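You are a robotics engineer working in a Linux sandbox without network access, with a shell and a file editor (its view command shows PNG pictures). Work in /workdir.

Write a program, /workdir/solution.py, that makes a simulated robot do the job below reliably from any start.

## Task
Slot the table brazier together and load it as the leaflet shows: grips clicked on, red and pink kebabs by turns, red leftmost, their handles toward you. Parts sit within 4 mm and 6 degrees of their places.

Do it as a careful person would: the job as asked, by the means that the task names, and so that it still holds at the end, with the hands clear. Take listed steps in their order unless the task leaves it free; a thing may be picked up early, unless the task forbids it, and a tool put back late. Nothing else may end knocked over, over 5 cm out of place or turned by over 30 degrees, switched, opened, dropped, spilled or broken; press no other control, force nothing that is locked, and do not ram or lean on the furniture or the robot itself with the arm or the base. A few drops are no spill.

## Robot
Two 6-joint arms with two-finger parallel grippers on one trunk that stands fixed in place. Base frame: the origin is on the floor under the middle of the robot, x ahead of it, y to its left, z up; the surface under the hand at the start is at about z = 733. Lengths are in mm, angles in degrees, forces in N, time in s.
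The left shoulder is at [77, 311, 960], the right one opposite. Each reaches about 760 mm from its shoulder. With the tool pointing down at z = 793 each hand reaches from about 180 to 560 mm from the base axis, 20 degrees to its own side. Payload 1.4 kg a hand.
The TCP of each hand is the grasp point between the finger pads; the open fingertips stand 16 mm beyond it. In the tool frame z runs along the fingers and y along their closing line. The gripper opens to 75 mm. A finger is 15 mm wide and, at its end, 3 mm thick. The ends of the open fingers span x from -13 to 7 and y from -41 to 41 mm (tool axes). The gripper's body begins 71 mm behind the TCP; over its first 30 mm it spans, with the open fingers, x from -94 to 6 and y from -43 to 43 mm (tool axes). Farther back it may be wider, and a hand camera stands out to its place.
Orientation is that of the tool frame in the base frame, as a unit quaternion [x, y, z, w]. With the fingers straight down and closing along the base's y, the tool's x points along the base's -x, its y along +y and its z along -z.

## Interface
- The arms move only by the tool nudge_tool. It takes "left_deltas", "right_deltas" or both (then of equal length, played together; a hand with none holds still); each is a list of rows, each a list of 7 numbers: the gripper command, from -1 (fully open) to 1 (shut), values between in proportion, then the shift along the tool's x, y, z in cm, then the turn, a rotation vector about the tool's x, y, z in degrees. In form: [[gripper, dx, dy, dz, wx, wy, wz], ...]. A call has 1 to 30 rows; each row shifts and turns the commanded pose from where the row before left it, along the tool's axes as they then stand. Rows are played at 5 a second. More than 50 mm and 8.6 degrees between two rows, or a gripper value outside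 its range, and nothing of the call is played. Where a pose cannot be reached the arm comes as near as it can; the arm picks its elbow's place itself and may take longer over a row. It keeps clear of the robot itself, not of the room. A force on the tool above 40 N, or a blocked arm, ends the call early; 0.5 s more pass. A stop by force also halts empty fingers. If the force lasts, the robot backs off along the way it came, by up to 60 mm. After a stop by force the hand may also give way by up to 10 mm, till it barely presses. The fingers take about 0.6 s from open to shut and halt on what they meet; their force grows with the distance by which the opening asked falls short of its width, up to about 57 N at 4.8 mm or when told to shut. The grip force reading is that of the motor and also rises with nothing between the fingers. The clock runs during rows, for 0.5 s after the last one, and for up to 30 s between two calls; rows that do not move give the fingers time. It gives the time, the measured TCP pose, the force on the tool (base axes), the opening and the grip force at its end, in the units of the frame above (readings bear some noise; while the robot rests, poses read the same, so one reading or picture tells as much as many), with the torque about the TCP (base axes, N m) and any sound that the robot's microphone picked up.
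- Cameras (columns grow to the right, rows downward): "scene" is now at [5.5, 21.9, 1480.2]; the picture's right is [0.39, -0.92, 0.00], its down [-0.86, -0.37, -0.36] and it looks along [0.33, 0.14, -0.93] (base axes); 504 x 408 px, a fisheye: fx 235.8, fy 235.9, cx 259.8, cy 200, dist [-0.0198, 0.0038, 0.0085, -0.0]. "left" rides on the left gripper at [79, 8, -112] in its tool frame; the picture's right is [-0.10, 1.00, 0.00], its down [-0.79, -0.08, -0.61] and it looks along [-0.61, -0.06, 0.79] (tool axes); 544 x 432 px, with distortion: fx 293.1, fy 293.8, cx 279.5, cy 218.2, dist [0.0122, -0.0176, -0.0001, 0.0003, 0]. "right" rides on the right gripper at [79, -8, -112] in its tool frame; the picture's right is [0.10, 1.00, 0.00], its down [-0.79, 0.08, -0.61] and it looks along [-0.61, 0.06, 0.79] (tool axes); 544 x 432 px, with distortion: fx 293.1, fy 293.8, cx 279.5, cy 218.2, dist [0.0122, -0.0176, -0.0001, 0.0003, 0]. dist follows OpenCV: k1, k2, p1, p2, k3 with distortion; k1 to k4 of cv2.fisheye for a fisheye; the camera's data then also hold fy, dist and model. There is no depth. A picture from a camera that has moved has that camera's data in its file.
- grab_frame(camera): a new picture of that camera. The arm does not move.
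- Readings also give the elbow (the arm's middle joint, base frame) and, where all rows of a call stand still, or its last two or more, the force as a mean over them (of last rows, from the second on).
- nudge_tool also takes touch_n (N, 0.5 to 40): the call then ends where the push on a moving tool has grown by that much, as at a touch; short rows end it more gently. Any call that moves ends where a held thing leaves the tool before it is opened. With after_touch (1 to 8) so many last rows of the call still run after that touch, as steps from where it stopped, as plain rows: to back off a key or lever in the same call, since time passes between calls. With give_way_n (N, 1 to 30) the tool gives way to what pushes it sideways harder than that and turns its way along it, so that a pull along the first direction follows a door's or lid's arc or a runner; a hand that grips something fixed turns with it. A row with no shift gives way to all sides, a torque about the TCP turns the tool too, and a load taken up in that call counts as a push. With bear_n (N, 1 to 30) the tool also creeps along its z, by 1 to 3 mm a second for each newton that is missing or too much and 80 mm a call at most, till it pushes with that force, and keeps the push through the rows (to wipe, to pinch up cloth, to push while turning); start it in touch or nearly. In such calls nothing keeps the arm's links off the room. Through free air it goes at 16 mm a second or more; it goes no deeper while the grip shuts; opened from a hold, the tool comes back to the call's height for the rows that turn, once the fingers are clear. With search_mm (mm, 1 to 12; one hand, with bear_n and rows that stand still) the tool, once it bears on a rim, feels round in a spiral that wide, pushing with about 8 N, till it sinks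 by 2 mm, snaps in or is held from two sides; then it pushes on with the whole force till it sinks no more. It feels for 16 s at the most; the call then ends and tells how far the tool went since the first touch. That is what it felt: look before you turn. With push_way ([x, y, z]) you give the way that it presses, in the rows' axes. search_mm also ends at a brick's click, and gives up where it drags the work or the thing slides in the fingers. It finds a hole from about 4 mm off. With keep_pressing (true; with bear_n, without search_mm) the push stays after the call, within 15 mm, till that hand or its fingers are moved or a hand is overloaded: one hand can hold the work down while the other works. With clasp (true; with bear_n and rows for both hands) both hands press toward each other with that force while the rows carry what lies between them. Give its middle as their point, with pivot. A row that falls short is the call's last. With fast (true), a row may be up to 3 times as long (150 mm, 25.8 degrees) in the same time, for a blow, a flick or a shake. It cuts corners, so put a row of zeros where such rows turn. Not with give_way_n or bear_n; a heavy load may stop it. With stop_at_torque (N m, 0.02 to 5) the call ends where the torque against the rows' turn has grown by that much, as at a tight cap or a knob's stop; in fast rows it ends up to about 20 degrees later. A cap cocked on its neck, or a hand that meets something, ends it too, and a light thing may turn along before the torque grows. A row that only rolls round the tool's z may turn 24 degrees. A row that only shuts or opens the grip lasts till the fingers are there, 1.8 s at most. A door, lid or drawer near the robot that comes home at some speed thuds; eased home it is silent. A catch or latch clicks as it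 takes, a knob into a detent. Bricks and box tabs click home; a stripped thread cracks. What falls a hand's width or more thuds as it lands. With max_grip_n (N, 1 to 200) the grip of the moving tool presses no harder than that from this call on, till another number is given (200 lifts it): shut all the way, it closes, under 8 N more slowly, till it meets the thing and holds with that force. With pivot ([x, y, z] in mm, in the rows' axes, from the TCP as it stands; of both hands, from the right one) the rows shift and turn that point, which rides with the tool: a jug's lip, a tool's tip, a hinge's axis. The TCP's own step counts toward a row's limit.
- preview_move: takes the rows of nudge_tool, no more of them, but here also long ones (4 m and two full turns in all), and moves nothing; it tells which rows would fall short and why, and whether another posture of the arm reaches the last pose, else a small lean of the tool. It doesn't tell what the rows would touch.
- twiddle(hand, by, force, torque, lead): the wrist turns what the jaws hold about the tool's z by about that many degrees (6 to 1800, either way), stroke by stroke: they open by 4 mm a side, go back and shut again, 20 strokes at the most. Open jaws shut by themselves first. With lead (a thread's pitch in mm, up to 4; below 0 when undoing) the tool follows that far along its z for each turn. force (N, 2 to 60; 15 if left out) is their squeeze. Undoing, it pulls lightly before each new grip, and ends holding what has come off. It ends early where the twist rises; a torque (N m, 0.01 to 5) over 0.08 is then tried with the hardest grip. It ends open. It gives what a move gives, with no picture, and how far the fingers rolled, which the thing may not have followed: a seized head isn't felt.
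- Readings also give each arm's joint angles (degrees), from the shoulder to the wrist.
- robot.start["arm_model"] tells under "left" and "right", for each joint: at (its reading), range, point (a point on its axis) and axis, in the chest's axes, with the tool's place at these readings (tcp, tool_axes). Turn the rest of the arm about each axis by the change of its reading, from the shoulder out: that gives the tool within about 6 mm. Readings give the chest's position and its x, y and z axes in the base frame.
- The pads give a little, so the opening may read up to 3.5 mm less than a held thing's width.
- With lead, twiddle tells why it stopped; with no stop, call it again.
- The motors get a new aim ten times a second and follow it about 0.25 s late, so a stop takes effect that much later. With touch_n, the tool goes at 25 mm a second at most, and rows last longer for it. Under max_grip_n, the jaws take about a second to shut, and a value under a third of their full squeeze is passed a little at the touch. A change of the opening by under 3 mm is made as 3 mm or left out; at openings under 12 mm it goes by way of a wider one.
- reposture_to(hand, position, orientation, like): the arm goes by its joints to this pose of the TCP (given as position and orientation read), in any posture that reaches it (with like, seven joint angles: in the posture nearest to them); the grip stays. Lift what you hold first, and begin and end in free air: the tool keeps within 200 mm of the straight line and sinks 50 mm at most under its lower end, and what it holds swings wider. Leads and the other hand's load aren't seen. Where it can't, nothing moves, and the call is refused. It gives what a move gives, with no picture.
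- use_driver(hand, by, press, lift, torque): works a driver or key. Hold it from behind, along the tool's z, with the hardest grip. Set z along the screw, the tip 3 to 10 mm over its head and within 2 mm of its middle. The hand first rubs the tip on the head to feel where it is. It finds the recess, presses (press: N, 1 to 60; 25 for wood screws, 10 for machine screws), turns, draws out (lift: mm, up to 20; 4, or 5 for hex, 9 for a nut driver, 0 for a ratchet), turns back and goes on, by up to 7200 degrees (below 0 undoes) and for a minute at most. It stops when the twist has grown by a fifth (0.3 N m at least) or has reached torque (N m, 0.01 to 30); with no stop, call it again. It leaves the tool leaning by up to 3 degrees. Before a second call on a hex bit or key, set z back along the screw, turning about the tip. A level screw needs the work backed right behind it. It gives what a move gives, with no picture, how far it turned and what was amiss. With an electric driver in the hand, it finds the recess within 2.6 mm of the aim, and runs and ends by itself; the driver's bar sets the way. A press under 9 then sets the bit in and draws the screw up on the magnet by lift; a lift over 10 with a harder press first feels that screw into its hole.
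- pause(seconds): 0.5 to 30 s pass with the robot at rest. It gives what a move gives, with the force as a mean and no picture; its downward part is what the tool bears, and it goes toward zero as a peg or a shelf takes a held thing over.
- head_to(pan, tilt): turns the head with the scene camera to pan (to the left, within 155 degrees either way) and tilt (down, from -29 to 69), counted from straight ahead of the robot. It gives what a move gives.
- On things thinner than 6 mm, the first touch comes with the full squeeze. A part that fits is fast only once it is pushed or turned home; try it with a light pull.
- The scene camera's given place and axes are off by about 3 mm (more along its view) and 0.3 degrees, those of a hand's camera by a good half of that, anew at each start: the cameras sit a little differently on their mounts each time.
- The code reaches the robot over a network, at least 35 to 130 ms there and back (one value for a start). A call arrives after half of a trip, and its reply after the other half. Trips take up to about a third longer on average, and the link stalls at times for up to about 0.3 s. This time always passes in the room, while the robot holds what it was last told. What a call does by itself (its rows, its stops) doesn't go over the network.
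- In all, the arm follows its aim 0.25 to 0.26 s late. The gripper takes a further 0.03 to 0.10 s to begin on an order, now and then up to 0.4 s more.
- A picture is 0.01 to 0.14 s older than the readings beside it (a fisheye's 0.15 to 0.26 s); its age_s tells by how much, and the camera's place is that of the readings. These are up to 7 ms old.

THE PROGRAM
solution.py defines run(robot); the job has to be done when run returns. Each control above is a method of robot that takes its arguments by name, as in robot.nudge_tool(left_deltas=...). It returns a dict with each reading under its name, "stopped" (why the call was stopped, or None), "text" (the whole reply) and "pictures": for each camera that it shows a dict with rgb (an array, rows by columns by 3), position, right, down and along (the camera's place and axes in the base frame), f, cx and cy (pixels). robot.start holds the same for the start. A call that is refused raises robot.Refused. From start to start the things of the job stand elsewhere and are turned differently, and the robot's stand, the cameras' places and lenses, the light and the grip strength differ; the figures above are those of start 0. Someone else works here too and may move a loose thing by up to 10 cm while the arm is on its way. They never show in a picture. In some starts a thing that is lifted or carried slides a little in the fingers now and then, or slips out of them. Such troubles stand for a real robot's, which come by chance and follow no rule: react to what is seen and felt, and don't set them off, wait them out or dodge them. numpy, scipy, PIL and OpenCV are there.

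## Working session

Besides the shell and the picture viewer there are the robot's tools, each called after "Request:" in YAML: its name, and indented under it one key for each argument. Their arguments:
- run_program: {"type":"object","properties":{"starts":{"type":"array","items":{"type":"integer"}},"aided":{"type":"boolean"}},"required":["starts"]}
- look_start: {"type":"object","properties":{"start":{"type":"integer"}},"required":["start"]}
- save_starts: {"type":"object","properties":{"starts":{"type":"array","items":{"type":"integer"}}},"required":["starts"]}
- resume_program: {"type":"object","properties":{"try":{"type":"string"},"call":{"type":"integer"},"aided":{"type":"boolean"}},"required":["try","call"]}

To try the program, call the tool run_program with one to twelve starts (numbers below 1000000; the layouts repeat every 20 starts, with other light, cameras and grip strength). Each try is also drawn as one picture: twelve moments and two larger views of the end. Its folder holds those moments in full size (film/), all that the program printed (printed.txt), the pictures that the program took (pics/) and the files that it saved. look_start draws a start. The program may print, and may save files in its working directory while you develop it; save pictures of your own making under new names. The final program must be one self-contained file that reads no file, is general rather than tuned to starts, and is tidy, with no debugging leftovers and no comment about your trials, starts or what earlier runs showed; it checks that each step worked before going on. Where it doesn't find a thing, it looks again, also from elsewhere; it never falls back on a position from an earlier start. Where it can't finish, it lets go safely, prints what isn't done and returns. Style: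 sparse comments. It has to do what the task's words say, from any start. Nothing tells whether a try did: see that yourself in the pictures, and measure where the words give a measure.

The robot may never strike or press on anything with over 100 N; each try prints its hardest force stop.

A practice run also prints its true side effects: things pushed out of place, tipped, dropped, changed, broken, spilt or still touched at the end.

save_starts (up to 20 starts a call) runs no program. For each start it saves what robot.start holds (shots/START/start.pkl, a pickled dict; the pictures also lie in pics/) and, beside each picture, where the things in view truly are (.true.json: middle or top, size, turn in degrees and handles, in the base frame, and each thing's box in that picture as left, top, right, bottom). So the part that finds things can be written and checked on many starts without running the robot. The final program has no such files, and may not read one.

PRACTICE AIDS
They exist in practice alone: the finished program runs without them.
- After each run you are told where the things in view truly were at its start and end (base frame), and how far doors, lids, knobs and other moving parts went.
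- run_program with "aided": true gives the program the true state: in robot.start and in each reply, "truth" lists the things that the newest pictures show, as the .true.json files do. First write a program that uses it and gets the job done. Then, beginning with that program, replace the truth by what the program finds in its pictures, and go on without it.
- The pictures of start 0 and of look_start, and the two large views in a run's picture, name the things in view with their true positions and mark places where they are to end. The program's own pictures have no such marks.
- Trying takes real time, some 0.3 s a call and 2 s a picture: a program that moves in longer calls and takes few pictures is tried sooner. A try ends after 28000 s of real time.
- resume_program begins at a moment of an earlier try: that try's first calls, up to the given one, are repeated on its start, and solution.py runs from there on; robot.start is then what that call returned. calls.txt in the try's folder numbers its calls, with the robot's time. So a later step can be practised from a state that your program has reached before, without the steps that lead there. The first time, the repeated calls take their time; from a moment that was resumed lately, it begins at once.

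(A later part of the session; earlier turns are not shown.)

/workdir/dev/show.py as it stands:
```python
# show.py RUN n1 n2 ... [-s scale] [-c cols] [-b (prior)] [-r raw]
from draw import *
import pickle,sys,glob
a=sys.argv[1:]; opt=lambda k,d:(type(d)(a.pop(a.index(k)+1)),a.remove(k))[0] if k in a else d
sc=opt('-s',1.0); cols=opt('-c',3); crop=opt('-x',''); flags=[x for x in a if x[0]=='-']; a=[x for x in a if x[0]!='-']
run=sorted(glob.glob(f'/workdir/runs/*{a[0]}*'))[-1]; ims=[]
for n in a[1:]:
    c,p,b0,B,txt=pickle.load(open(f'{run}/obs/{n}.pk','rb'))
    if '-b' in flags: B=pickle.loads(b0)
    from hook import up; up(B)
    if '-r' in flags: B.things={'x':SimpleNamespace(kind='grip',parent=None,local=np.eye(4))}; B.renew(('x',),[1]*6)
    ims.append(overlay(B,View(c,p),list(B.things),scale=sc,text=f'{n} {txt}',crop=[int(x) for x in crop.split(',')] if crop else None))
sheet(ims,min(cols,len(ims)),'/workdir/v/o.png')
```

```bash
cd /workdir/dev; python3 lg.py 053_start65 | cut -c1-220 | tail -150
```

```text
  slid [2.8 -0.4 0.7 -0.2 -0.8 -0. ] [0.2 0.5 -0. 3.8 3.1 -5.2]
CK 62 clock 130 t=131
  slide [461.2 7.2] -78.92710570194099 [30. 20.] [1.9]
  at grasp [-0.1 0.2 0.3]
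  closed 2.8 [0.2 0.2 -0.5 0.3 -0.1 -0.1]
  slid [1.6 0.6 0.3 0.1 -0.3 -0.2] [0.2 0.1 -0.1 3.9 0.4 -0.5]
CK 80 clock 149 t=147
  choose ('left', 'end_plate1') edge [0. -2.7 117.5 -116.4 116.4 20.5] 2.7
  at grasp [-1.2 0.3 -1. ]
  closed 29.6 [-1.7 -0.6 -2.4 0.1 -0.4 0.1]
  in hand 29.6 [-2. -0. -3.4 -0. -0.6 0.2]
CK 91 clock 163 t=157
  put end_plate1 left ('end_plate', 0) [0.5 inf]
  blind [0. -1.7 25.6 -0.4 -0.4 -0.1]
  mouth [0.6 -0.9 25.6 -0.4 -0.5 -0.2] [0.2 0.3 0.3 0.2 0.1 0.1]
  dip (0, 0) [1. -0.6 8.6 0. -0.1 0.1] [-1. 0.4 -1.4]
  down [1.2 -0.5 -1.5 0. -0.1 0.1] [-1.1 0.4 1.5]
  placed [0.6 0.1 -0.7 0.2 0. 0. ]
CK 104 E1 clock 182 t=174
  choose ('left', 'end_plate2') skew [3.7 22.3 37.7 -12.6 -137. 95.9] 12.3
  at grasp [0.2 -0.6 2.4]
  closed 7.9 [-0.6 -1.1 -1.2 -0.1 -0. -0.3]
  in hand 4.7 [-2. -0.7 3.5 1.9 1.6 0.5]
CK 114 E1 clock 199 E2:14/2/1 t=186
  put end_plate2 left ('end_plate', 1) [inf inf]
  taking [0.5 -0.2 -1.5]
  closed 2.8 [-0.8 0.4 -1.4 0.1 0.1 -0.3]
CK 129 E1 clock 223 E2:4/0/22 t=210
  put end_plate2 right ('end_plate', 1) [inf 0.4]
  blind [2.2 -0.1 28.3 -0.1 -0.2 0.1]
  mouth [2.5 0.6 28.5 0. -0.2 0.2] [0.4 0.3 0.4 0.1 0.2 0.1]
  dip (0, 0) [-0. -0.2 9.8 0. 0. 0.2] [0. -0.3 -0.2]
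  down [0.7 -1.4 -2. -0.1 -0.1 0.1] [0.8 -1.2 1. ]
  placed [-0.2 -0.1 -1.3 -0.3 -0. -0.1]
CK 144 E2 clock 243 t=229
  choose ('left', 'side_plate1') flat [1.9 0. 60.7 177.8 0. -28.2] 1.0
  at grasp [0.2 1. 0.5]
  closed 2.8 [1.6 -0.4 -0.1 -0.2 0.2 0. ]
  in hand 2.8 [1.7 -0. -0.2 -0. 0.1 0.1]
CK 154 E2 clock 260 t=241
  put side_plate1 left ('side_plate', 0) [0.6 inf]
  blind [-0.6 -1. 73.6 -0. 0.2 -0.1]
  mouth [-2.1 -1.1 73.9 -0.1 0. -0.2] [0.4 0.3 0.5 0.2 0.1 0.1]
  dip (0, 0) [-0. 0.5 56.1 -0.2 -0.1 -0. ] [-0.6 -0.2 1.1]
  halt [0.2 0.6 43.7 -0.2 -0.1 -0.1]
  halt [0.1 0. 41.8 -0.1 0. 0.2]
  down [-0.9 2.2 0. 0.4 -0.1 -0.2] [-1.6 -1.2 3.1]
  placed [-0.1 0.2 0.2 0.3 -0.1 -0. ]
CK 174 S1 clock 287 t=274
  choose ('left', 'side_plate2') flat [3.5 0. 59.9 171.2 0. -55.6] 4.0
  at grasp [0.8 -0.2 0. ]
  closed 2.8 [-0.9 -0.5 -2.2 -0.1 0.3 0. ]
  in hand 2.8 [-0.5 -0. -2.5 0.1 0.6 0.2]
CK 183 S1 clock 304 t=286
  put side_plate2 left ('side_plate', 1) [2.6 inf]
  doubt {'left'} 0.44 0.46 False 0.25 [0. 0.1 0. 0. 0.1 0. ]
  doubt {'left'} 0.44 0.69 False 1.0 [1.8 0.7 -0.5 -0.6 -0.1 -0.5]
  blind [1.9 1.1 72.2 -0.1 -0.3 -0. ]
  doubt {'left'} 0.45 0.47 False 0.25 [-0. -0. -0. 0. -0. -0.]
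  doubt {'left'} 0.45 0.73 True 1.0 [1.5 0.6 -0.4 -0.5 -0.3 -0.6]
  mouth [6.3 -10.3 70.2 -0. 0.1 1.8] [0.3 0.3 0.3 0.2 0.1 0.1]
  dip (0, 0) [1.3 0.3 53.9 0.2 0. -0. ] [-0.3 1.3 -1.2]
  doubt {'left'} 0.6 0.71 True 0.25 [0.8 0.7 -0.9 0.1 -0.2 -0.5]
  doubt {'left'} 0.71 0.71 False 1.0 [0.8 0.7 -1. 0.2 -0.2 -0.5]
  halt [-1.4 3.8 39. 0.1 0.2 -0.7]
  halt [0.3 -0.3 43.1 -0.2 -0.2 0. ]
  down [-6.1 -2.1 21.7 -0.3 1.3 -0.3] [2.6 -4.5 11.3]
  blind [-0.9 -1.7 74.1 -0.1 0.4 0.1]
  doubt {'left'} 0.5 0.75 True 0.25 [1.1 0.6 -0.8 -0.2 -0.2 -0.4]
  mouth [6. -6.4 74.8 -0.3 -4.4 0.6] [0.3 0.3 0.3 0.2 0.1 0.1]
  dip (0, 0) [0.5 -0.4 54. 0. 0.1 0.1] [0.4 0.6 -1. ]
  doubt {'left'} 0.69 0.68 False 0.25 [0.3 0.3 -0.4 0. -0.2 -0.2]
  doubt {'left'} 0.69 0.78 True 1.0 [0.1 0.5 -0.8 0.2 -0.1 -0.3]
  halt [-3. 3.7 42.1 0.2 0.1 -0.3]
  halt [0.3 0. 42.5 -0. 0. -0.1]
  down [-1.4 -0.6 -0.9 -0.1 0.5 -0.1] [0.7 -0.8 1.9]
  placed [-0.2 -0.1 -0.5 0.2 0.1 0. ]
CK 221 S2 clock 354 t=358
  choose ('left', 'grate') flat [0. -2. 23.6 -114. 114. 24.2] 1.4
  at grasp [1.4 0.9 0.9]
  closed 5.8 [1. -0.3 -0.1 -0.2 -0.1 0.1]
  in hand 5.8 [1.5 -0. -0.5 -0. -0.2 0. ]
CK 231 S2 clock 370 t=368
  put grate left ('grate', 0) [inf 0.9]
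  blind [0.2 0.2 77.7 0.1 0. 0. ]
  doubt {'left'} 0.71 0.84 True 0.25 [0.3 -0. -0.1 -0.1 0.1 -0. ]
  mouth [-1.1 2.6 79.2 0.2 -0.1 0.2] [0.2 0.3 0.2 0.1 0.1 0.1]
  dip (0, 0) [-0.7 -1.7 58.2 -0.2 0.1 0.1] [-1.7 0.3 -1.7]
  halt [0.5 -3.4 7.8 -0.3 0.1 -0.2]
  halt [-0.5 0.1 6.8 0. -0.2 0.2]
  down [-0.2 0.3 -1. 0.2 0. -0.2] [0.2 0.3 2. ]
  placed [1.8 -1.1 -0.8 0. -0. -0.4]
CK 251 G clock 396 t=397
  choose ('left', 'briquette2') edge [0.9 0. 4.9 179.3 0. -15.7] 2.3
  at grasp [-0.6 0.9 1. ]
  closed 35.4 [-1. -0.8 -0.1 0. 0.1 0.4]
  in hand 35.4 [-0.8 -0.1 -0.2 -0.1 -0. 0.1]
CK 262 G clock 415 t=411
  put briquette2 left ('briquette', 0) [2.2 inf]
  blind [-0.5 0.7 18.6 -0. 0.4 -0.3]
  mouth [-1.9 1.1 21.2 -0.2 0.7 -0.4] [0.4 0.2 0.5 0.5 0.7 0.2]
  halt [0.6 0.4 13.7 -0.1 -0.3 -0.1]
  halt [1.2 -0.4 15.1 -0.2 -0.3 0.1]
  down [-0.3 1.2 7.1 -0.1 0.2 -0.1] [-1. -0.4 1.1]
  placed [-0.7 3.4 -0.3 -0.8 -0.1 -0.4]
CK 282 Q2 clock 440 t=437
  reconsider briquette2 [(0.47), (0.75)] [0.1 3.6 -0.2 0.3 -0.9 -0.3]
  choose ('left', 'briquette1') edge [0.9 0. 4.9 179.3 0. -15.7] 3.0
  at grasp [-1. -0.2 0.3]
  closed 35.4 [-1. -0.2 0.1 -0.1 -0.2 -0.4]
  in hand 35.4 [-2.1 -0.1 -0.3 -0.2 -0.4 -0.4]
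CK 296 G clock 466 t=460
  put briquette1 left ('briquette', 0) [2.3 inf]
  !! f_motion.Setback: the hand met something carry_on:32 carry_on:294 put:223 glide:281 settle:247
CK 308 G clock 494 Q1:19/1 t=494
  put briquette1 left ('briquette', 0) [2.3 inf]
  blind [0.8 0.5 21. 0.1 -0.2 0.1]
  mouth [-0. 1.7 23.6 0.2 -1.6 -2.2] [0.9 0.3 0.9 1. 0.7 0.5]
  doubt {'left'} 0.68 0.89 True 0.25 [-0.3 -0.1 0. 0. 0. -0. ]
  halt [-0.7 2.2 19. -0.3 0.2 -0.3]
  halt [0.3 0.9 17.1 0.2 -0. 0.1]
  down [0.9 2.5 14.1 0.1 0.1 0. ] [-2.6 0.5 8.1]
  blind [-0.6 -0.7 19.2 -0. 0.2 0.1]
  mouth [0.4 0.2 19.8 0.3 -0.5 -0.2] [0.4 0.2 0.4 0.7 0.4 0.3]
  halt [0.2 0.3 20.9 -0.1 2. -0.6]
  halt [1.6 2.1 16.5 0.1 -0.4 0.1]
  down [2.3 3.1 11.8 0.7 -0.6 0.1] [-3.4 1.7 6.1]
  blind [-0.6 -0.4 19.3 -0. -0. 0.1]
  doubt {'left', 'right'} 0.67 0.78 True 0.25 [-0.3 -0.3 0. -0. -0. -0. ] [0.1 -0. 0. 0. 0. -0. ]
  mouth [-1. -0.5 20.5 0.2 -2.8 -0.1] [0.7 0.2 0.6 0.8 0.8 0.3]
  doubt {'left'} 0.65 0.85 True 0.25 [-0.1 -0.7 -0. 0.2 0.1 0. ]
  halt [1. -0.9 22.3 -0.3 -5.4 -1.6]
  !! f_motion.Setback: the hand met something carry_on:32 carry_on:294 put:239 settle:247
  !! f_motion.Setback: the arm fell short __enter__:141 keeping_high:230 park:269 travel:259
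CK 348 G clock 547 Q1:29/4 t=582
  put briquette1 left ('briquette', 0) [2.2 inf]
  !! f_motion.Setback: the arm fell short carry_on:32 carry_on:294 put:209 go:265 travel:259
  !! f_motion.Setback: the arm fell short __enter__:141 keeping_high:230 park:269 travel:259
CK 354 G clock 562 Q1:32/4 t=603
  put briquette1 left ('briquette', 0) [2.2 inf]
  !! f_motion.Setback: the arm fell short carry_on:32 carry_on:294 put:209 go:265 travel:259
  !! f_motion.Setback: the arm fell short __enter__:141 keeping_high:230 park:269 travel:259
CK 360 G clock 578 Q1:35/3 t=625
  put briquette1 left ('briquette', 0) [2.2 inf]
  !! f_motion.Setback: the arm fell short carry_on:32 carry_on:294 put:209 go:265 travel:259
  doubt {'left'} 0.45 0.45 False 0.25 [-0. -0. -0. 0. 0. 0.]
  doubt {'left'} 0.45 0.6 False 1.0 [2.5 -0. 0.1 0.2 0.5 -0.4]
  doubt {'left'} 0.52 0.54 False 0.25 [0. 0. 0. 0. 0. 0.]
  doubt {'left'} 0.52 0.54 False 1.0 [-0.1 0.3 0. -0.4 0.1 -0. ]
CK 376 end t=663
```

```bash
cd /workdir/dev; python3 lg.py 053_start76 | cut -c1-220 | awk '/put grate/{f=1} f' | head -90; python3 lg.py 053_start65 262 310 -p | cut -c1-200
```

```text
  put grate left ('grate', 0) [inf 0.6]
  blind [-0.3 0.4 79.5 -0.3 -0. 0.2]
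  mouth [-0.6 -0.5 79. -0.2 0.1 0.2] [0.2 0.4 0.2 0.1 0.1 0.1]
  dip (0, 0) [-1. -0.2 60.1 0.1 0.3 -0. ] [-0.5 0.9 -0.1]
  halt [-0. 0.6 9.8 0.2 0.1 0.2]
  halt [-0.5 -1. 6.5 -0. -0. -0.1]
  down [-0.5 0.4 -1.4 0.1 -0.2 0.3] [0.3 0.7 1.6]
  placed [-0.5 0.4 -0.1 -0. -0. -0.1]
CK 229 G clock 405 g2:360/86/90 t=400
  choose ('left', 'briquette1') edge [0. 0. 5. 180. 0. 0.] 2.1
  doubt {'left'} 0.71 0.71 False 0.25 [0.1 -0.2 0. 0.1 0.1 0.1]
  doubt {'left'} 0.71 0.7 False 1.0 [0. -0.3 0. 0.2 0.3 0.2]
  at grasp [-0.2 0.9 -0.6]
  closed 35.3 [-0.2 0.1 -0.8 -0. -0.4 -0.1]
  doubt {'left'} 0.67 0.66 False 0.25 [-0.1 -0.1 0. 0. 0.1 0. ]
  doubt {'left'} 0.67 0.68 False 1.0 [-0.3 -0.1 0.1 -0.1 0.4 -0.2]
  in hand 35.3 [-0.3 -0.1 -0. -0.1 -0.3 -0.1]
CK 238 G clock 422 g2:360/86/90 t=413
  put briquette1 left ('briquette', 0) [2. inf]
  blind [-1.2 -0.3 21.3 0.1 -0.3 -0.2]
  mouth [0.2 -0.6 21.5 0.2 -0.1 -0.1] [0.3 0.2 0.3 0.4 0.4 0.2]
  halt [0.1 -0.5 14.7 0.1 -0.1 -0.1]
  halt [0.1 -0.5 14.7 0.1 -0.1 -0.1]
  down [-0.2 -0.5 4.5 -0.3 0.1 0.1] [0.4 -0. -1.4]
  doubt {'right'} 0.72 0.71 False 0.25 [0. 0. -0. -0. 0. -0.]
  doubt {'right'} 0.72 0.71 False 1.0 [-0. 0.2 -0.1 -0. 0.1 -0.1]
  placed [-2.4 -2.2 -0.1 0.1 -0.1 0.2]
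CK 251 Q1 clock 443 g2:360/86/90 t=437
  reconsider briquette1 [(0.4), (0.47)] [-2.5 -2.7 0.1 0.6 -0.1 -0. ]
  choose ('left', 'briquette2') edge [-0.9 0. 4.9 0. 170. 0. ] 2.4
  at grasp [-0. -0. 0.1]
  closed 35.3 [1.2 0.4 -1.6 -0.2 0.1 -0. ]
  in hand 35.3 [-0.7 -0.1 -1.5 -0.1 0.1 0. ]
CK 265 G clock 475 g2:360/86/90 t=464
  put briquette2 left ('briquette', 0) [inf 1.9]
  blind [1. -0.1 18.2 0.2 -0.2 -0.1]
  mouth [0.6 -0.1 29.9 -0.7 0.2 0.3] [0.3 0.2 0.4 0.8 0.6 0.3]
  halt [2.8 2.3 23.3 -0.2 3.4 -0.7]
  halt [1.2 3.8 14.2 1. -0.3 -0.2]
  down [0.6 2.3 10.3 0.5 -0.2 0.2] [2.6 -0.3 4.5]
  doubt {'right'} 0.71 0.72 False 0.25 [0.1 0.1 0.1 -0.2 -0.2 -0. ]
  doubt {'right'} 0.71 0.72 False 1.0 [0.2 0.2 -0. -0.1 -0.5 0.2]
  doubt {'left'} 0.67 0.7 False 0.25 [0.1 0.2 0.1 -0.1 -0.1 0. ]
  doubt {'left'} 0.67 0.66 False 1.0 [-0.7 0.1 -0. -0.1 1.2 0.6]
  placed [0.3 6. 0.2 -0.4 0.1 0. ]
CK 287 Q2 clock 504 g2:360/86/90 t=514
  doubt {'left'} 0.72 0.81 True 0.25 [-0.2 0.1 0. -0.1 -0. 0. ]
  reconsider briquette2 [(0.14), (0.38)] [1.3 4.7 1.8 -1.5 0.4 0.1]
  choose ('left', 'briquette1') edge [0. 0. 15. 180. 0. 0.] 27.5
  doubt {'left'} 0.71 0.75 False 0.25 [0. -0.1 0.1 0.1 -0.1 0.1]
  doubt {'left'} 0.71 0.56 False 1.0 [0.1 0. -0.1 -0.3 0.3 0.6]
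  !! f_motion.Lost: lost sight of briquette1 fetch:327 pick:80 seize:18 seize:63 confirm:27
CK 303 G clock 538 t=547
  !! f_motion.Setback: no way to take a briquette to its place fetch:327 choose:222
CK 306 G clock 545 t=552
  !! f_motion.Setback: no way to take a briquette to its place fetch:327 choose:222
CK 308 G clock 547 t=556
  !! f_motion.Setback: no way to take a briquette to its place fetch:327 choose:222
CK 310 G clock 549 t=559
  !! f_motion.Setback: no way to take a briquette to its place fetch:327 choose:222
CK 312 G clock 552 t=562
  !! f_motion.Setback: no way to take a briquette to its place fetch:327 choose:222
CK 314 G clock 554 t=566
  !! f_motion.Setback: no way to take a briquette to its place fetch:327 choose:222
CK 316 G clock 556 t=569
  !! f_motion.Setback: no way to take a briquette to its place fetch:327 choose:222
CK 316 end t=570
  [262] L Q1:15/90/1.2 g1:10/98/0.5 g2:9/96/0.6 Q2*:30/95/0.4
  in hand 35.4 [-0.8 -0.1 -0.2 -0.1 -0. 0.1]
CK 262 G clock 415 t=411
  put briquette2 left ('briquette', 0) [2.2 inf]
  [264] L E1:41/77/3.6 G:49/92/4.4 Q1:18/90/1.3 Q2*:30/94/0.6 B*:5/59/0.4
  blind [-0.5 0.7 18.6 -0. 0.4 -0.3]
  [268] L E1:47/79/3.0 S2:52/86/1.0 S1:46/66/3.8 Q2*:14/90/0.3 B*:0/0/0.0
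  [269] R G:112/89/1.7 S1:39/95/3.8 T:9/77/1.0 Q2*:5/79/0.3 B*:16/83/0.2
  mouth [-1.9 1.1 21.2 -0.2 0.7 -0.4] [0.4 0.2 0.5 0.5 0.7 0.2]
  [274] L S2:50/83/1.1 E1:50/87/3.5 S1:42/70/1.0 Q2*:13/86/0.2
  halt [0.6 0.4 13.7 -0.1 -0.3 -0.1]
  halt [1.2 -0.4 15.1 -0.2 -0.3 0.1]
  down [-0.3 1.2 7.1 -0.1 0.2 -0.1] [-1. -0.4 1.1]
  [282] R G:119/86/2.2 B:16/82/0.4 S1:38/95/1.0 Q2*:15/87/2.3
  placed [-0.7 3.4 -0.3 -0.8 -0.1 -0.4]
CK 282 Q2 clock 440 t=437
  [285] L G:89/84/2.7 E1:44/90/2.0 Q1:17/88/2.1 S2:44/92/1.2
  [287] L G:124/84/1.3 B:18/88/1.7 S1:50/96/2.7 E2:19/92/1.7
  reconsider briquette2 [(0.47), (0.75)] [0.1 3.6 -0.2 0.3 -0.9 -0.3]
  choose ('left', 'briquette1') edge [0.9 0. 4.9 179.3 0. -15.7] 3.0
  [290] L B:12/94/0.7 g1:8/55/1.7 E2:14/92/0.9 Q1*:29/90/1.2
  at grasp [-1. -0.2 0.3]
  closed 35.4 [-1. -0.2 0.1 -0.1 -0.2 -0.4]
  [296] L B:15/95/1.1 E2:17/87/2.0 g1:9/67/0.8 Q1*:29/95/1.3
  in hand 35.4 [-2.1 -0.1 -0.3 -0.2 -0.4 -0.4]
CK 296 G clock 466 t=460
  put briquette1 left ('briquette', 0) [2.3 inf]
  [298] L E1:41/95/4.9 S1:45/88/2.5 G:42/82/1.2 Q1*:29/88/0.5 B*:3/91/0.2
  !! f_motion.Setback: the hand met something carry_on:32 carry_on:294 put:223 glide:281 settle:247
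CK 308 G clock 494 Q1:19/1 t=494
  put briquette1 left ('briquette', 0) [2.3 inf]
  [310] L E1:42/97/4.3 G:48/85/0.9 S1:47/85/3.2 Q1*:29/71/1.1 B*:0/0/0.0
  blind [0.8 0.5 21. 0.1 -0.2 0.1]
```

```bash
cd /workdir/dev; for r in 053_start67 053_start77; do echo $r; python3 lg.py $r | cut -c1-220 | grep -A9 -E "put (briq|grate)" | grep -vE "choose|at grasp|closed|in hand" ; done
```

```text
053_start67
  put briquette1 left ('briquette', 0) [inf inf]
  relay [303.7 -30.1 748.7 -0.4 0.3 -72.5] [2.8 1.9 1.9 1. 1.1 1. 1. 1.5] 1.007145728452418
CK 59 clock 128 t=120
  slide [464.9 120.1] 101.56029620009623 [23. 24. 26. 30. 25. 24. 21. 22. 24. 18. 18. 18. 24. 32. 31. 30. 19.] [2.1]
  slid [-0.5 -0.3 0. -0.1 -0.1 -0.6] [-0. 0.1 -0.4 -3.4 -1.1 2.2]
CK 84 clock 161 t=148
  slide [464.8 123.1] 101.69486237130987 [22. 16. 19. 23. 28. 34. 34. 22.] [2.1]
--
  put grate left ('grate', 0) [0.6 inf]
  blind [0.5 -1.1 76.9 0.2 0. -0. ]
  mouth [-0.3 -1.7 76.9 0.4 0. -0.2] [0.2 0.3 0.2 0.1 0.1 0.1]
  dip (0, 0) [0.6 0. 58.8 0. 0. -0. ] [-0.2 0.5 -1.2]
  halt [-0.9 -1. 7.7 -0.1 0.2 0. ]
  halt [0.3 -0.2 6. -0.1 0.2 0. ]
  down [1.2 0.6 -0.5 -0.1 -0.1 0. ] [-0.8 1. 2.5]
  placed [0.8 1.4 -0.3 0. 0. 0.2]
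CK 256 G clock 426 t=401
--
  put briquette1 left ('briquette', 0) [4.4 1.6]
  blind [-0.9 0.5 18.3 0.1 0.1 -0.1]
  mouth [0.1 -0.3 19.6 0.1 -0.1 -0.3] [0.3 0.2 0.3 0.4 0.3 0.2]
  halt [-1.7 0.4 14.7 -0.4 0.2 0. ]
  halt [-0.2 -0.1 14.7 0.3 -0.2 -0. ]
  down [0.8 -0.9 5.8 -0.3 0.1 -0.1] [-0.7 -1. -0.2]
  placed [0.6 -1. 0.1 0.1 -0.1 0.1]
CK 280 Q1 clock 466 t=438
--
  put briquette2 left ('briquette', 1) [inf 2.6]
  !! f_motion.Setback: the move was stopped carry_on:32 carry_on:294 put:209 go:265 travel:257
  fallen briquette2 [257.6 313.6 748.6] 3 [259. 313. 749. -1. 0. -135.] 0.78
CK 307 Q1 clock 514 t=481
CK 316 Q1 clock 531 t=494
  put briquette2 left ('briquette', 1) [inf inf]
  relay [315.7 -18.8 748.8 -0.3 -0.5 70. ] [3.2 3.1 40.5 4.1 40.4 2.5 4.2 4.1] 2.4740626844872025
CK 324 Q1 clock 555 t=530
CK 333 Q1 clock 568 t=541
  put briquette2 left ('briquette', 1) [2.2 inf]
  blind [0.9 0.4 19.1 0.1 -0.2 0.2]
  mouth [1. 0.8 19.5 0.2 -0. 0.2] [0.2 0.2 0.3 0.4 0.3 0.2]
  halt [-0.8 -0.7 16.3 -0.2 0.3 0. ]
  halt [-0.3 -0.1 16. 0.1 -0.1 0.2]
  down [-0.5 -1.1 5.9 -0.2 0. 0.1] [1.2 -0.3 -0. ]
  placed [-0.2 -0.9 -0.1 0.1 0.1 0.1]
CK 349 Q2 clock 589 t=566
  unsure grip1 []
  pocket grip1 [((0.45), (0.0)), ((0.62), (-1.03))]
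053_start77
  put grate left ('grate', 0) [inf 0.8]
  blind [1. -0.1 78.8 0.2 0.1 -0.1]
  doubt {'left'} 0.67 0.85 True 0.25 [0.2 -0.1 -0. 0. 0.1 -0. ]
  mouth [-0.6 1. 79.9 0.1 0.1 0. ] [0.2 0.2 0.2 0.2 0.1 0.1]
  dip (0, 0) [-0.2 0.3 60.8 0.3 0.1 -0.1] [0.1 0.2 0.8]
  halt [-0.6 -0.4 7.6 0.1 0.1 -0.1]
  halt [-0.6 -0.4 7.6 0.1 0.1 -0.1]
  down [-0.3 0.4 -1.2 -0.2 -0. 0. ] [0.4 0.3 1.9]
  placed [-0.2 0.3 -0.1 -0. 0. -0.1]
CK 230 G clock 431 t=431
--
  put briquette1 left ('briquette', 0) [2.4 3.1]
  blind [-1. -0.9 20. -0.2 0.3 -0. ]
  mouth [-1.6 -0.2 20.5 -0. 0.2 -0.1] [0.3 0.2 0.3 0.4 0.4 0.2]
  halt [0.6 1.4 15.4 0.4 -0.2 0.1]
  halt [-0.1 0.4 14.3 0.1 -0.1 0.1]
  down [0.3 -0.7 6.1 0.1 0.2 -0.3] [0.6 0.4 0.2]
  placed [0.1 -0.7 -0.1 -0.2 0. -0.3]
CK 255 Q1 clock 473 t=473
--
  put briquette2 left ('briquette', 1) [inf inf]
  relay [335.2 28.6 748.7 -0.1 -0. 85.1] [3.8 3.5 3.6 3.6 3.7 3.5 3.6 4. ] 3.499729205578367
CK 274 Q1 clock 517 t=521
CK 282 Q1 clock 530 t=533
  put briquette2 left ('briquette', 1) [2.8 inf]
  blind [0.9 -1.1 19.3 -0. -0.1 0.2]
  mouth [0.9 -1. 20.7 -0.1 -0.1 0.2] [0.3 0.2 0.3 0.4 0.3 0.2]
  halt [0.6 -0.8 14.3 -0.2 0.1 0.2]
  halt [-0.4 -0.4 14.7 0.2 0.2 -0.1]
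  down [-0.3 0.2 5.8 0. 0.1 -0.1] [-0.2 -0.3 -0.2]
  placed [0.4 0.4 -0.3 0.5 -0.1 0. ]
CK 299 Q2 clock 552 t=560
  unsure grip1 []
  pocket grip1 [((0.42), (0.08)), ((0.82), (-0.83))]
```

```bash
cd /workdir; sed -n 1,140p src/b_shapes.py
```

```text
from a_geometry import *  # DEV


# ---------------------------------------------------------------- shapes

# Log brightness, log red/green and log green/blue, relative to the table top.
WOOD, DARK, BROWN, RED, PINK, WHITE, ANY = range(7)
COLOURS = np.array([[0, 0, 0], [-0.8, -0.18, -0.33], [-0.4, 0.11, -0.04], [-0.45, 0.5, -0.3], [0.15, 0.05, -0.26],
                    [0.12, -0.18, -0.27], [0, 0, 0]])
UPRIGHT = turn("x", 90)
LENGTHWISE = frame((0, 1, 0), (0, 0, 1), (1, 0, 0))


class Shape:
    """Convex solids, for collisions and hiding, and the edges that a camera can see."""

    def __init__(self):
        self.solids, self.lines, self.slack = [], [], 0.35

    def solid(self, points, colour):
        self.solids.append((np.asarray(points, float), colour))

    def block(self, xs, ys, zs, colour, edges=False):
        self.solid(list(itertools.product(xs, ys, zs)), colour)
        if edges:
            self.prism([(xs[0], ys[0]), (xs[1], ys[0]), (xs[1], ys[1]), (xs[0], ys[1])], zs, colour)

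    def line(self, a, b, normals, colour, widths=(99, 99)):
        self.lines.append((np.array(a, float), np.array(b, float), unit(normals), widths, colour, self.slack))

    def prism(self, outline, span, colour, at=np.eye(4), solid=False, ends=(0, 1), face=99, creases=True):
        """Edges of an outline, drawn out along z of `at`. The material lies to the left of the outline."""
        a = np.array(outline, float)
        loops = [carry(at, np.c_[a, np.full(len(a), z)]) for z in span]
        step = np.roll(loops[0], -1, 0) - loops[0]
        axis, depth = at[:3, 2], span[1] - span[0]
        out = unit(np.cross(step, axis))
        for i in range(len(a)):
            for end in ends:
                self.line(loops[end][i], loops[end][i] + step[i], (out[i], axis * (2 * end - 1)), colour,
                          (depth, face))
            if depth > 6:
                self.line(loops[0][i], loops[1][i], (out[i - 1], out[i]), colour,
                          norm(step[[i - 1, i]]) * creases)
        if solid:
            self.solid(np.vstack(loops), colour)

    def finish(self, spacing=12.0):
        self.hulls = [hull(points.tobytes(), spacing) for points, _ in self.solids]
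        self.planes = np.vstack([planes for planes, _ in self.hulls])
        self.counts = np.array([len(planes) for planes, _ in self.hulls])
        self.colours = np.array([colour for _, colour in self.solids])
        self.skin = np.vstack([skin for _, skin in self.hulls])
        self.corners = np.vstack([points for points, _ in self.solids])
        self.middle = (self.corners.min(0) + self.corners.max(0)) / 2
        self.radius = norm(self.corners - self.middle).max()
        rows = []
        for k, (a, b, normals, widths, colour, slack) in enumerate(self.lines):
            length = norm(b - a)
            n = int(np.clip(length / 3, 1, 6 + length / 10))
            rows += [np.r_[a + (b - a) * (i + 0.75) / (n + 0.5), (b - a) / length, normals.ravel(), widths,
                           length / n, colour, k + slack / 10] for i in range(n)]
        self.samples = np.array(rows).reshape(-1, 17)
        return self


@functools.lru_cache(maxsize=4000)
def hull(raw, spacing):
    """Face planes of a convex solid, and points spread over its edges and faces."""
    points = np.frombuffer(raw).reshape(-1, 3)
    convex = ConvexHull(points)
    planes = convex.equations[np.unique(convex.equations.round(3), axis=0, return_index=True)[1]]
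    skin = [points]
    pairs = {tuple(sorted(pair)) for face in convex.simplices for pair in itertools.combinations(face, 2)}
    for i, j in sorted(pairs):
        faces = (np.abs(points[[i, j]] @ planes[:, :3].T + planes[:, 3]) < 0.05).all(0).sum()
        n = int(norm(points[i] - points[j]) / (spacing if faces > 1 else 2 * spacing))
        skin.append(np.linspace(points[i], points[j], n + 2)[1:-1])
    skin = np.vstack(skin)
    extra = skin[len(points):]
    extra = extra[np.unique((extra / (0.6 * spacing)).round(), axis=0, return_index=True)[1]]
    return planes, np.vstack([points, extra])


def mirrored(half):
    return half + [(-x, z) for x, z in half[::-1]]


def rounded(x, y, r, n=4):
    quarter = [(x - r + r * np.cos(t * DEG), y - r + r * np.sin(t * DEG)) for t in np.linspace(0, 90, n)]
    return mirrored([(a, -b) for a, b in quarter[::-1]] + quarter)


def circle(r, n, x=0.0, y=0.0, phase=0.0):
    t = (phase + np.arange(n) * 360 / n) * DEG
    return np.c_[x + r * np.cos(t), y + r * np.sin(t)]


FLOOR, END_X, SIDE_Y, LEDGE, TAB_TOP, SIDE_RISE, NOTCH = 9.0, 122.0, 65.0, 35.0, 125.0, 30.0, 67.0
NOTCHES = (-95, -57, -19, 19, 57, 95)


def base_shape():
    s = Shape()
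    s.block((-148, 148), (-100.5, 100.5), (4, FLOOR), DARK)
    s.prism(rounded(150, 102.5, 10), (12, 17.3), DARK, ends=(1,), face=0)
    for a in (1, -1):
        s.block((-144, 144), sorted((a * 98.5, a * 102.5)), (5.5, 17.3), DARK)
        s.block(sorted((a * 146, a * 150)), (-96, 96), (5.5, 17.3), DARK)
        for b in (1, -1):
            x0, x1 = a * END_X - 8, a * END_X + 8
            s.block((x0, x1), sorted((b * 70, b * 97)), (FLOOR, 29), ANY)
            for x, out in ((x0, -1), (x1, 1)):
                s.line((x, b * 70, 29), (x, b * 97, 29), ((out, 0, 0), UP), ANY, (25, 4))
            s.line((x0, b * 97, 29), (x1, b * 97, 29), ((0, b, 0), UP), ANY, (25, 4))
    s.slack = 1.3
    s.prism(rounded(150, 102.5, 10), (10, 15), DARK, ends=(0,))
    return s.finish(20)


def end_plate_shape():
    s = Shape()
    s.prism(mirrored([(90, 0), (90, 91), (86, 95), (70, 95), (67, 92), (67, 60), (63, 60), (63, 92), (60, 95),
                      (15, 95), (15, 121), (11, TAB_TOP)]), (-1.5, 1.5), DARK, UPRIGHT)
    for xs, zs in [((-90, 90), (0, 60)), ((-63, 63), (60, 95)), ((67, 90), (60, 95)), ((-90, -67), (60, 95)),
                   ((-15, 15), (95, TAB_TOP))]:
        s.block(xs, (-1.5, 1.5), zs, DARK)
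    s.block((-45, 45), (-16, 16), (LEDGE - 4, LEDGE), DARK, edges=True)
    return s.finish()


def side_plate_shape():
    s = Shape()
    half = [(117, 0), (120, 3), (120, 30), (124, 30), (124, 3), (127, 0), (140, 0), (140, 71), (136, 75)]
    for x in NOTCHES[:2:-1]:
        half += [(x + 9, 75), (x + 6, NOTCH), (x - 6, NOTCH), (x - 9, 75)]
    s.prism(mirrored(half), (-1.5, 1.5), ANY, UPRIGHT)
    for x in range(-90, 91, 30):
        s.prism(circle(4.5, 8, x, 28)[::-1], (-1.5, 1.5), ANY, UPRIGHT)
    for xs, zs in [((-120, 120), (0, 30)), ((124, 140), (0, 30)), ((-140, -124), (0, 30)), ((-140, 140), (30, NOTCH))]:
```

```bash
cd /workdir; sed -n 140,248p src/b_shapes.py
```

```text
    for xs, zs in [((-120, 120), (0, 30)), ((124, 140), (0, 30)), ((-140, -124), (0, 30)), ((-140, 140), (30, NOTCH))]:
        s.block(xs, (-1.5, 1.5), zs, ANY)
    for a, b in zip((-148,) + NOTCHES, NOTCHES + (148,)):
        s.block((a + 8, b - 8), (-1.5, 1.5), (NOTCH, 75), ANY)
    return s.finish()


def grate_shape():
    s = Shape()
    s.prism(mirrored([(113.7, -58.4), (113.7, 58.4)]), (0, 3), DARK, face=7)
    bars = np.linspace(-55.3, 55.3, 9)
    for y in bars:
        s.block((-114, 114), (y - 3, y + 3), (0, 3), DARK)
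    for x in (-110, 0, 110):
        s.block((x - 3.7, x + 3.7), (-58.4, 58.4), (0, 3), DARK)
    for a in (1, -1):
        x0, x1 = sorted((a * 3.5, a * 106.2))
        for y0, y1 in zip(bars[:-1] + 3, bars[1:] - 3):
            s.prism([(x0, y0), (x0, y1), (x1, y1), (x1, y0)], (0, 3), DARK, face=7)
        for y in (-22.5, 22.5):
            s.block(sorted((a * 36, a * 97)), (y - 3, y + 3), (3, 12), DARK)
    s.block((-2.2, 2.2), (-13.5, 13.5), (3, 31.5), DARK, edges=True)
    return s.finish(20)


def briquette_shape():
    s = Shape()
    s.prism(circle(18, 6), (-43, 43), DARK, LENGTHWISE, solid=True)
    return s.finish()


def grip_shape():
    s = Shape()
    s.prism(mirrored([(29.6, 0.4), (29.6, 25.6)]), (-6.1, 6.1), BROWN, UPRIGHT, solid=True)
    return s.finish(8)


def kebab_shape(meat, radius):
    s = Shape()
    s.slack = 0.55
    s.prism(rounded(7.3, 6.1, 2.5, 3), (-159.3, -96), BROWN, LENGTHWISE, solid=True, face=0, creases=False)
    for xs in ((-96, -48), (48, 89.5)):
        s.block(xs, (-4.6, 4.6), (-1, 1), ANY, edges=True)
    s.slack = 1.3
    s.prism(circle(radius, 10), (-52, 52), meat, LENGTHWISE, solid=True, ends=(), face=0, creases=False)
    return s.finish()


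def tray_shape():
    s = Shape()
    s.block((-142, 142), (-149, 149), (0, 4), WHITE)
    s.slack = 1.2
    s.prism(rounded(144, 151, 14), (3, 10), WHITE, face=0)
    for a in (1, -1):
        s.block((-138, 138), sorted((a * 147, a * 151)), (0, 11), WHITE)
        s.block(sorted((a * 140, a * 144)), (-145, 145), (0, 11), WHITE)
    return s.finish(30)


RACK_PITCH, RACK_FLOOR = 55.0, 6.0


def rack_shape():
    s = Shape()
    for x in (-40, 40):
        s.block((x - 9, x + 9), (-28, 3 * RACK_PITCH + 28), (0, RACK_FLOOR), ANY)
        for k in range(4):
            s.block((x - 9, x + 9), (k * RACK_PITCH - 11, k * RACK_PITCH + 11), (RACK_FLOOR, 22), ANY)
    return s.finish(30)


def leaflet_shape():
    s = Shape()
    s.prism(mirrored([(210, 0), (210, 306)]), (-5, 0), WHITE, turn("x", 59), solid=True, ends=(1,))
    s.solid([(x, y, z) for x in (-210, 210) for y, z in ((5, 0), (160, 0), (160, 250))], WHITE)
    return s.finish(60)


SHAPES = dict(base=base_shape(), end_plate=end_plate_shape(), side_plate=side_plate_shape(), grate=grate_shape(),
              briquette=briquette_shape(), grip=grip_shape(), red_kebab=kebab_shape(RED, 14.4),
              pink_kebab=kebab_shape(PINK, 11.9), tray=tray_shape(), rack=rack_shape(), leaflet=leaflet_shape())

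# Corners of the finger on the +y side, with its pad at y = 0.
FINGER_OUTER = np.array([[6.4, 2.2, 16], [6.2, 6.9, -9.7], [7.3, 18.5, -41.5], [7.8, 22.1, -51.7]])
FINGER_BACK = np.array([[-5.2, 0, 15.8], [-17.6, 0, 1.6], [-33.4, 1.2, -14.5]])


@functools.lru_cache(maxsize=200)
def hand_shape(hand, opening):
    s = Shape()
    for a in (1, -1):
        def moved(points):
            return (np.array(points, float) + (0, opening / 2, 0)) * (1, a, 1)
        s.solid(moved([(x, y, z) for z, thick, back in ((16, 3, -5.5), (-10, 6.5, -33))
                       for x in (6.5, back) for y in (0, thick)]), DARK)
        s.solid(moved([(x, y, z) for z, thick, back in ((-10, 6.5, -33), (-53, 23, -80))
                       for x in (6.5, back) for y in (0, thick)]), DARK)
        s.solid(moved(list(itertools.product((-94, 6.5), (-35 if a == SIDE[hand] else 2, 23), (-70, -53)))), DARK)
        for p, q in zip(FINGER_OUTER, FINGER_OUTER[1:]):
            s.line(*moved([p, q]), ((1, 0, 0), (0, a, 0.2)), DARK)
        for p, q in zip(FINGER_BACK, FINGER_BACK[1:]):
            s.line(*moved([p, q]), ((0, -a, 0), (-0.7, 0, 0.7)), DARK)
    s.block((-94, 10), (-43, 43), (-82, -68), DARK)
    s.block((-94, -73), (-20, 20), (-103, -82), DARK)
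    s.solid([(x, y, z) for x, y in circle(31, 8, -44) for z in (-195, -82)], DARK)
    s.body = len(s.solids)
    s.block((73, 99), (8 * SIDE[hand] - 13, 8 * SIDE[hand] + 13), (-132, -106), DARK)
    s.block((-15, 73), (-8, 8), (-145, -125), DARK)
    return s.finish(10)
```

```bash
cd /workdir/dev; python3 show.py 053_start76 244 246 251 254 256 -s 0.9 -c 3 2>&1 | tail -3; ls ../runs/053_start76/obs | sort -n | tr '\n' ' ' | cut -c1-900
```

```text
6.pk 8.pk 10.pk 12.pk 14.pk 16.pk 19.pk 21.pk 23.pk 25.pk 27.pk 29.pk 34.pk 36.pk 38.pk 40.pk 43.pk 60.pk 63.pk 68.pk 70.pk 73.pk 75.pk 84.pk 86.pk 90.pk 91.pk 101.pk 105.pk 111.pk 113.pk 116.pk 118.pk 127.pk 129.pk 132.pk 133.pk 140.pk 145.pk 151.pk 153.pk 156.pk 157.pk 163.pk 171.pk 175.pk 180.pk 182.pk 185.pk 186.pk 193.pk 201.pk 205.pk 211.pk 213.pk 216.pk 217.pk 221.pk 229.pk 233.pk 238.pk 240.pk 243.pk 244.pk 246.pk 251.pk 254.pk 256.pk 259.pk 265.pk 267.pk 272.pk 273.pk 278.pk 286.pk 287.pk 290.pk 292.pk 295.pk 301.pk 303.pk 
```

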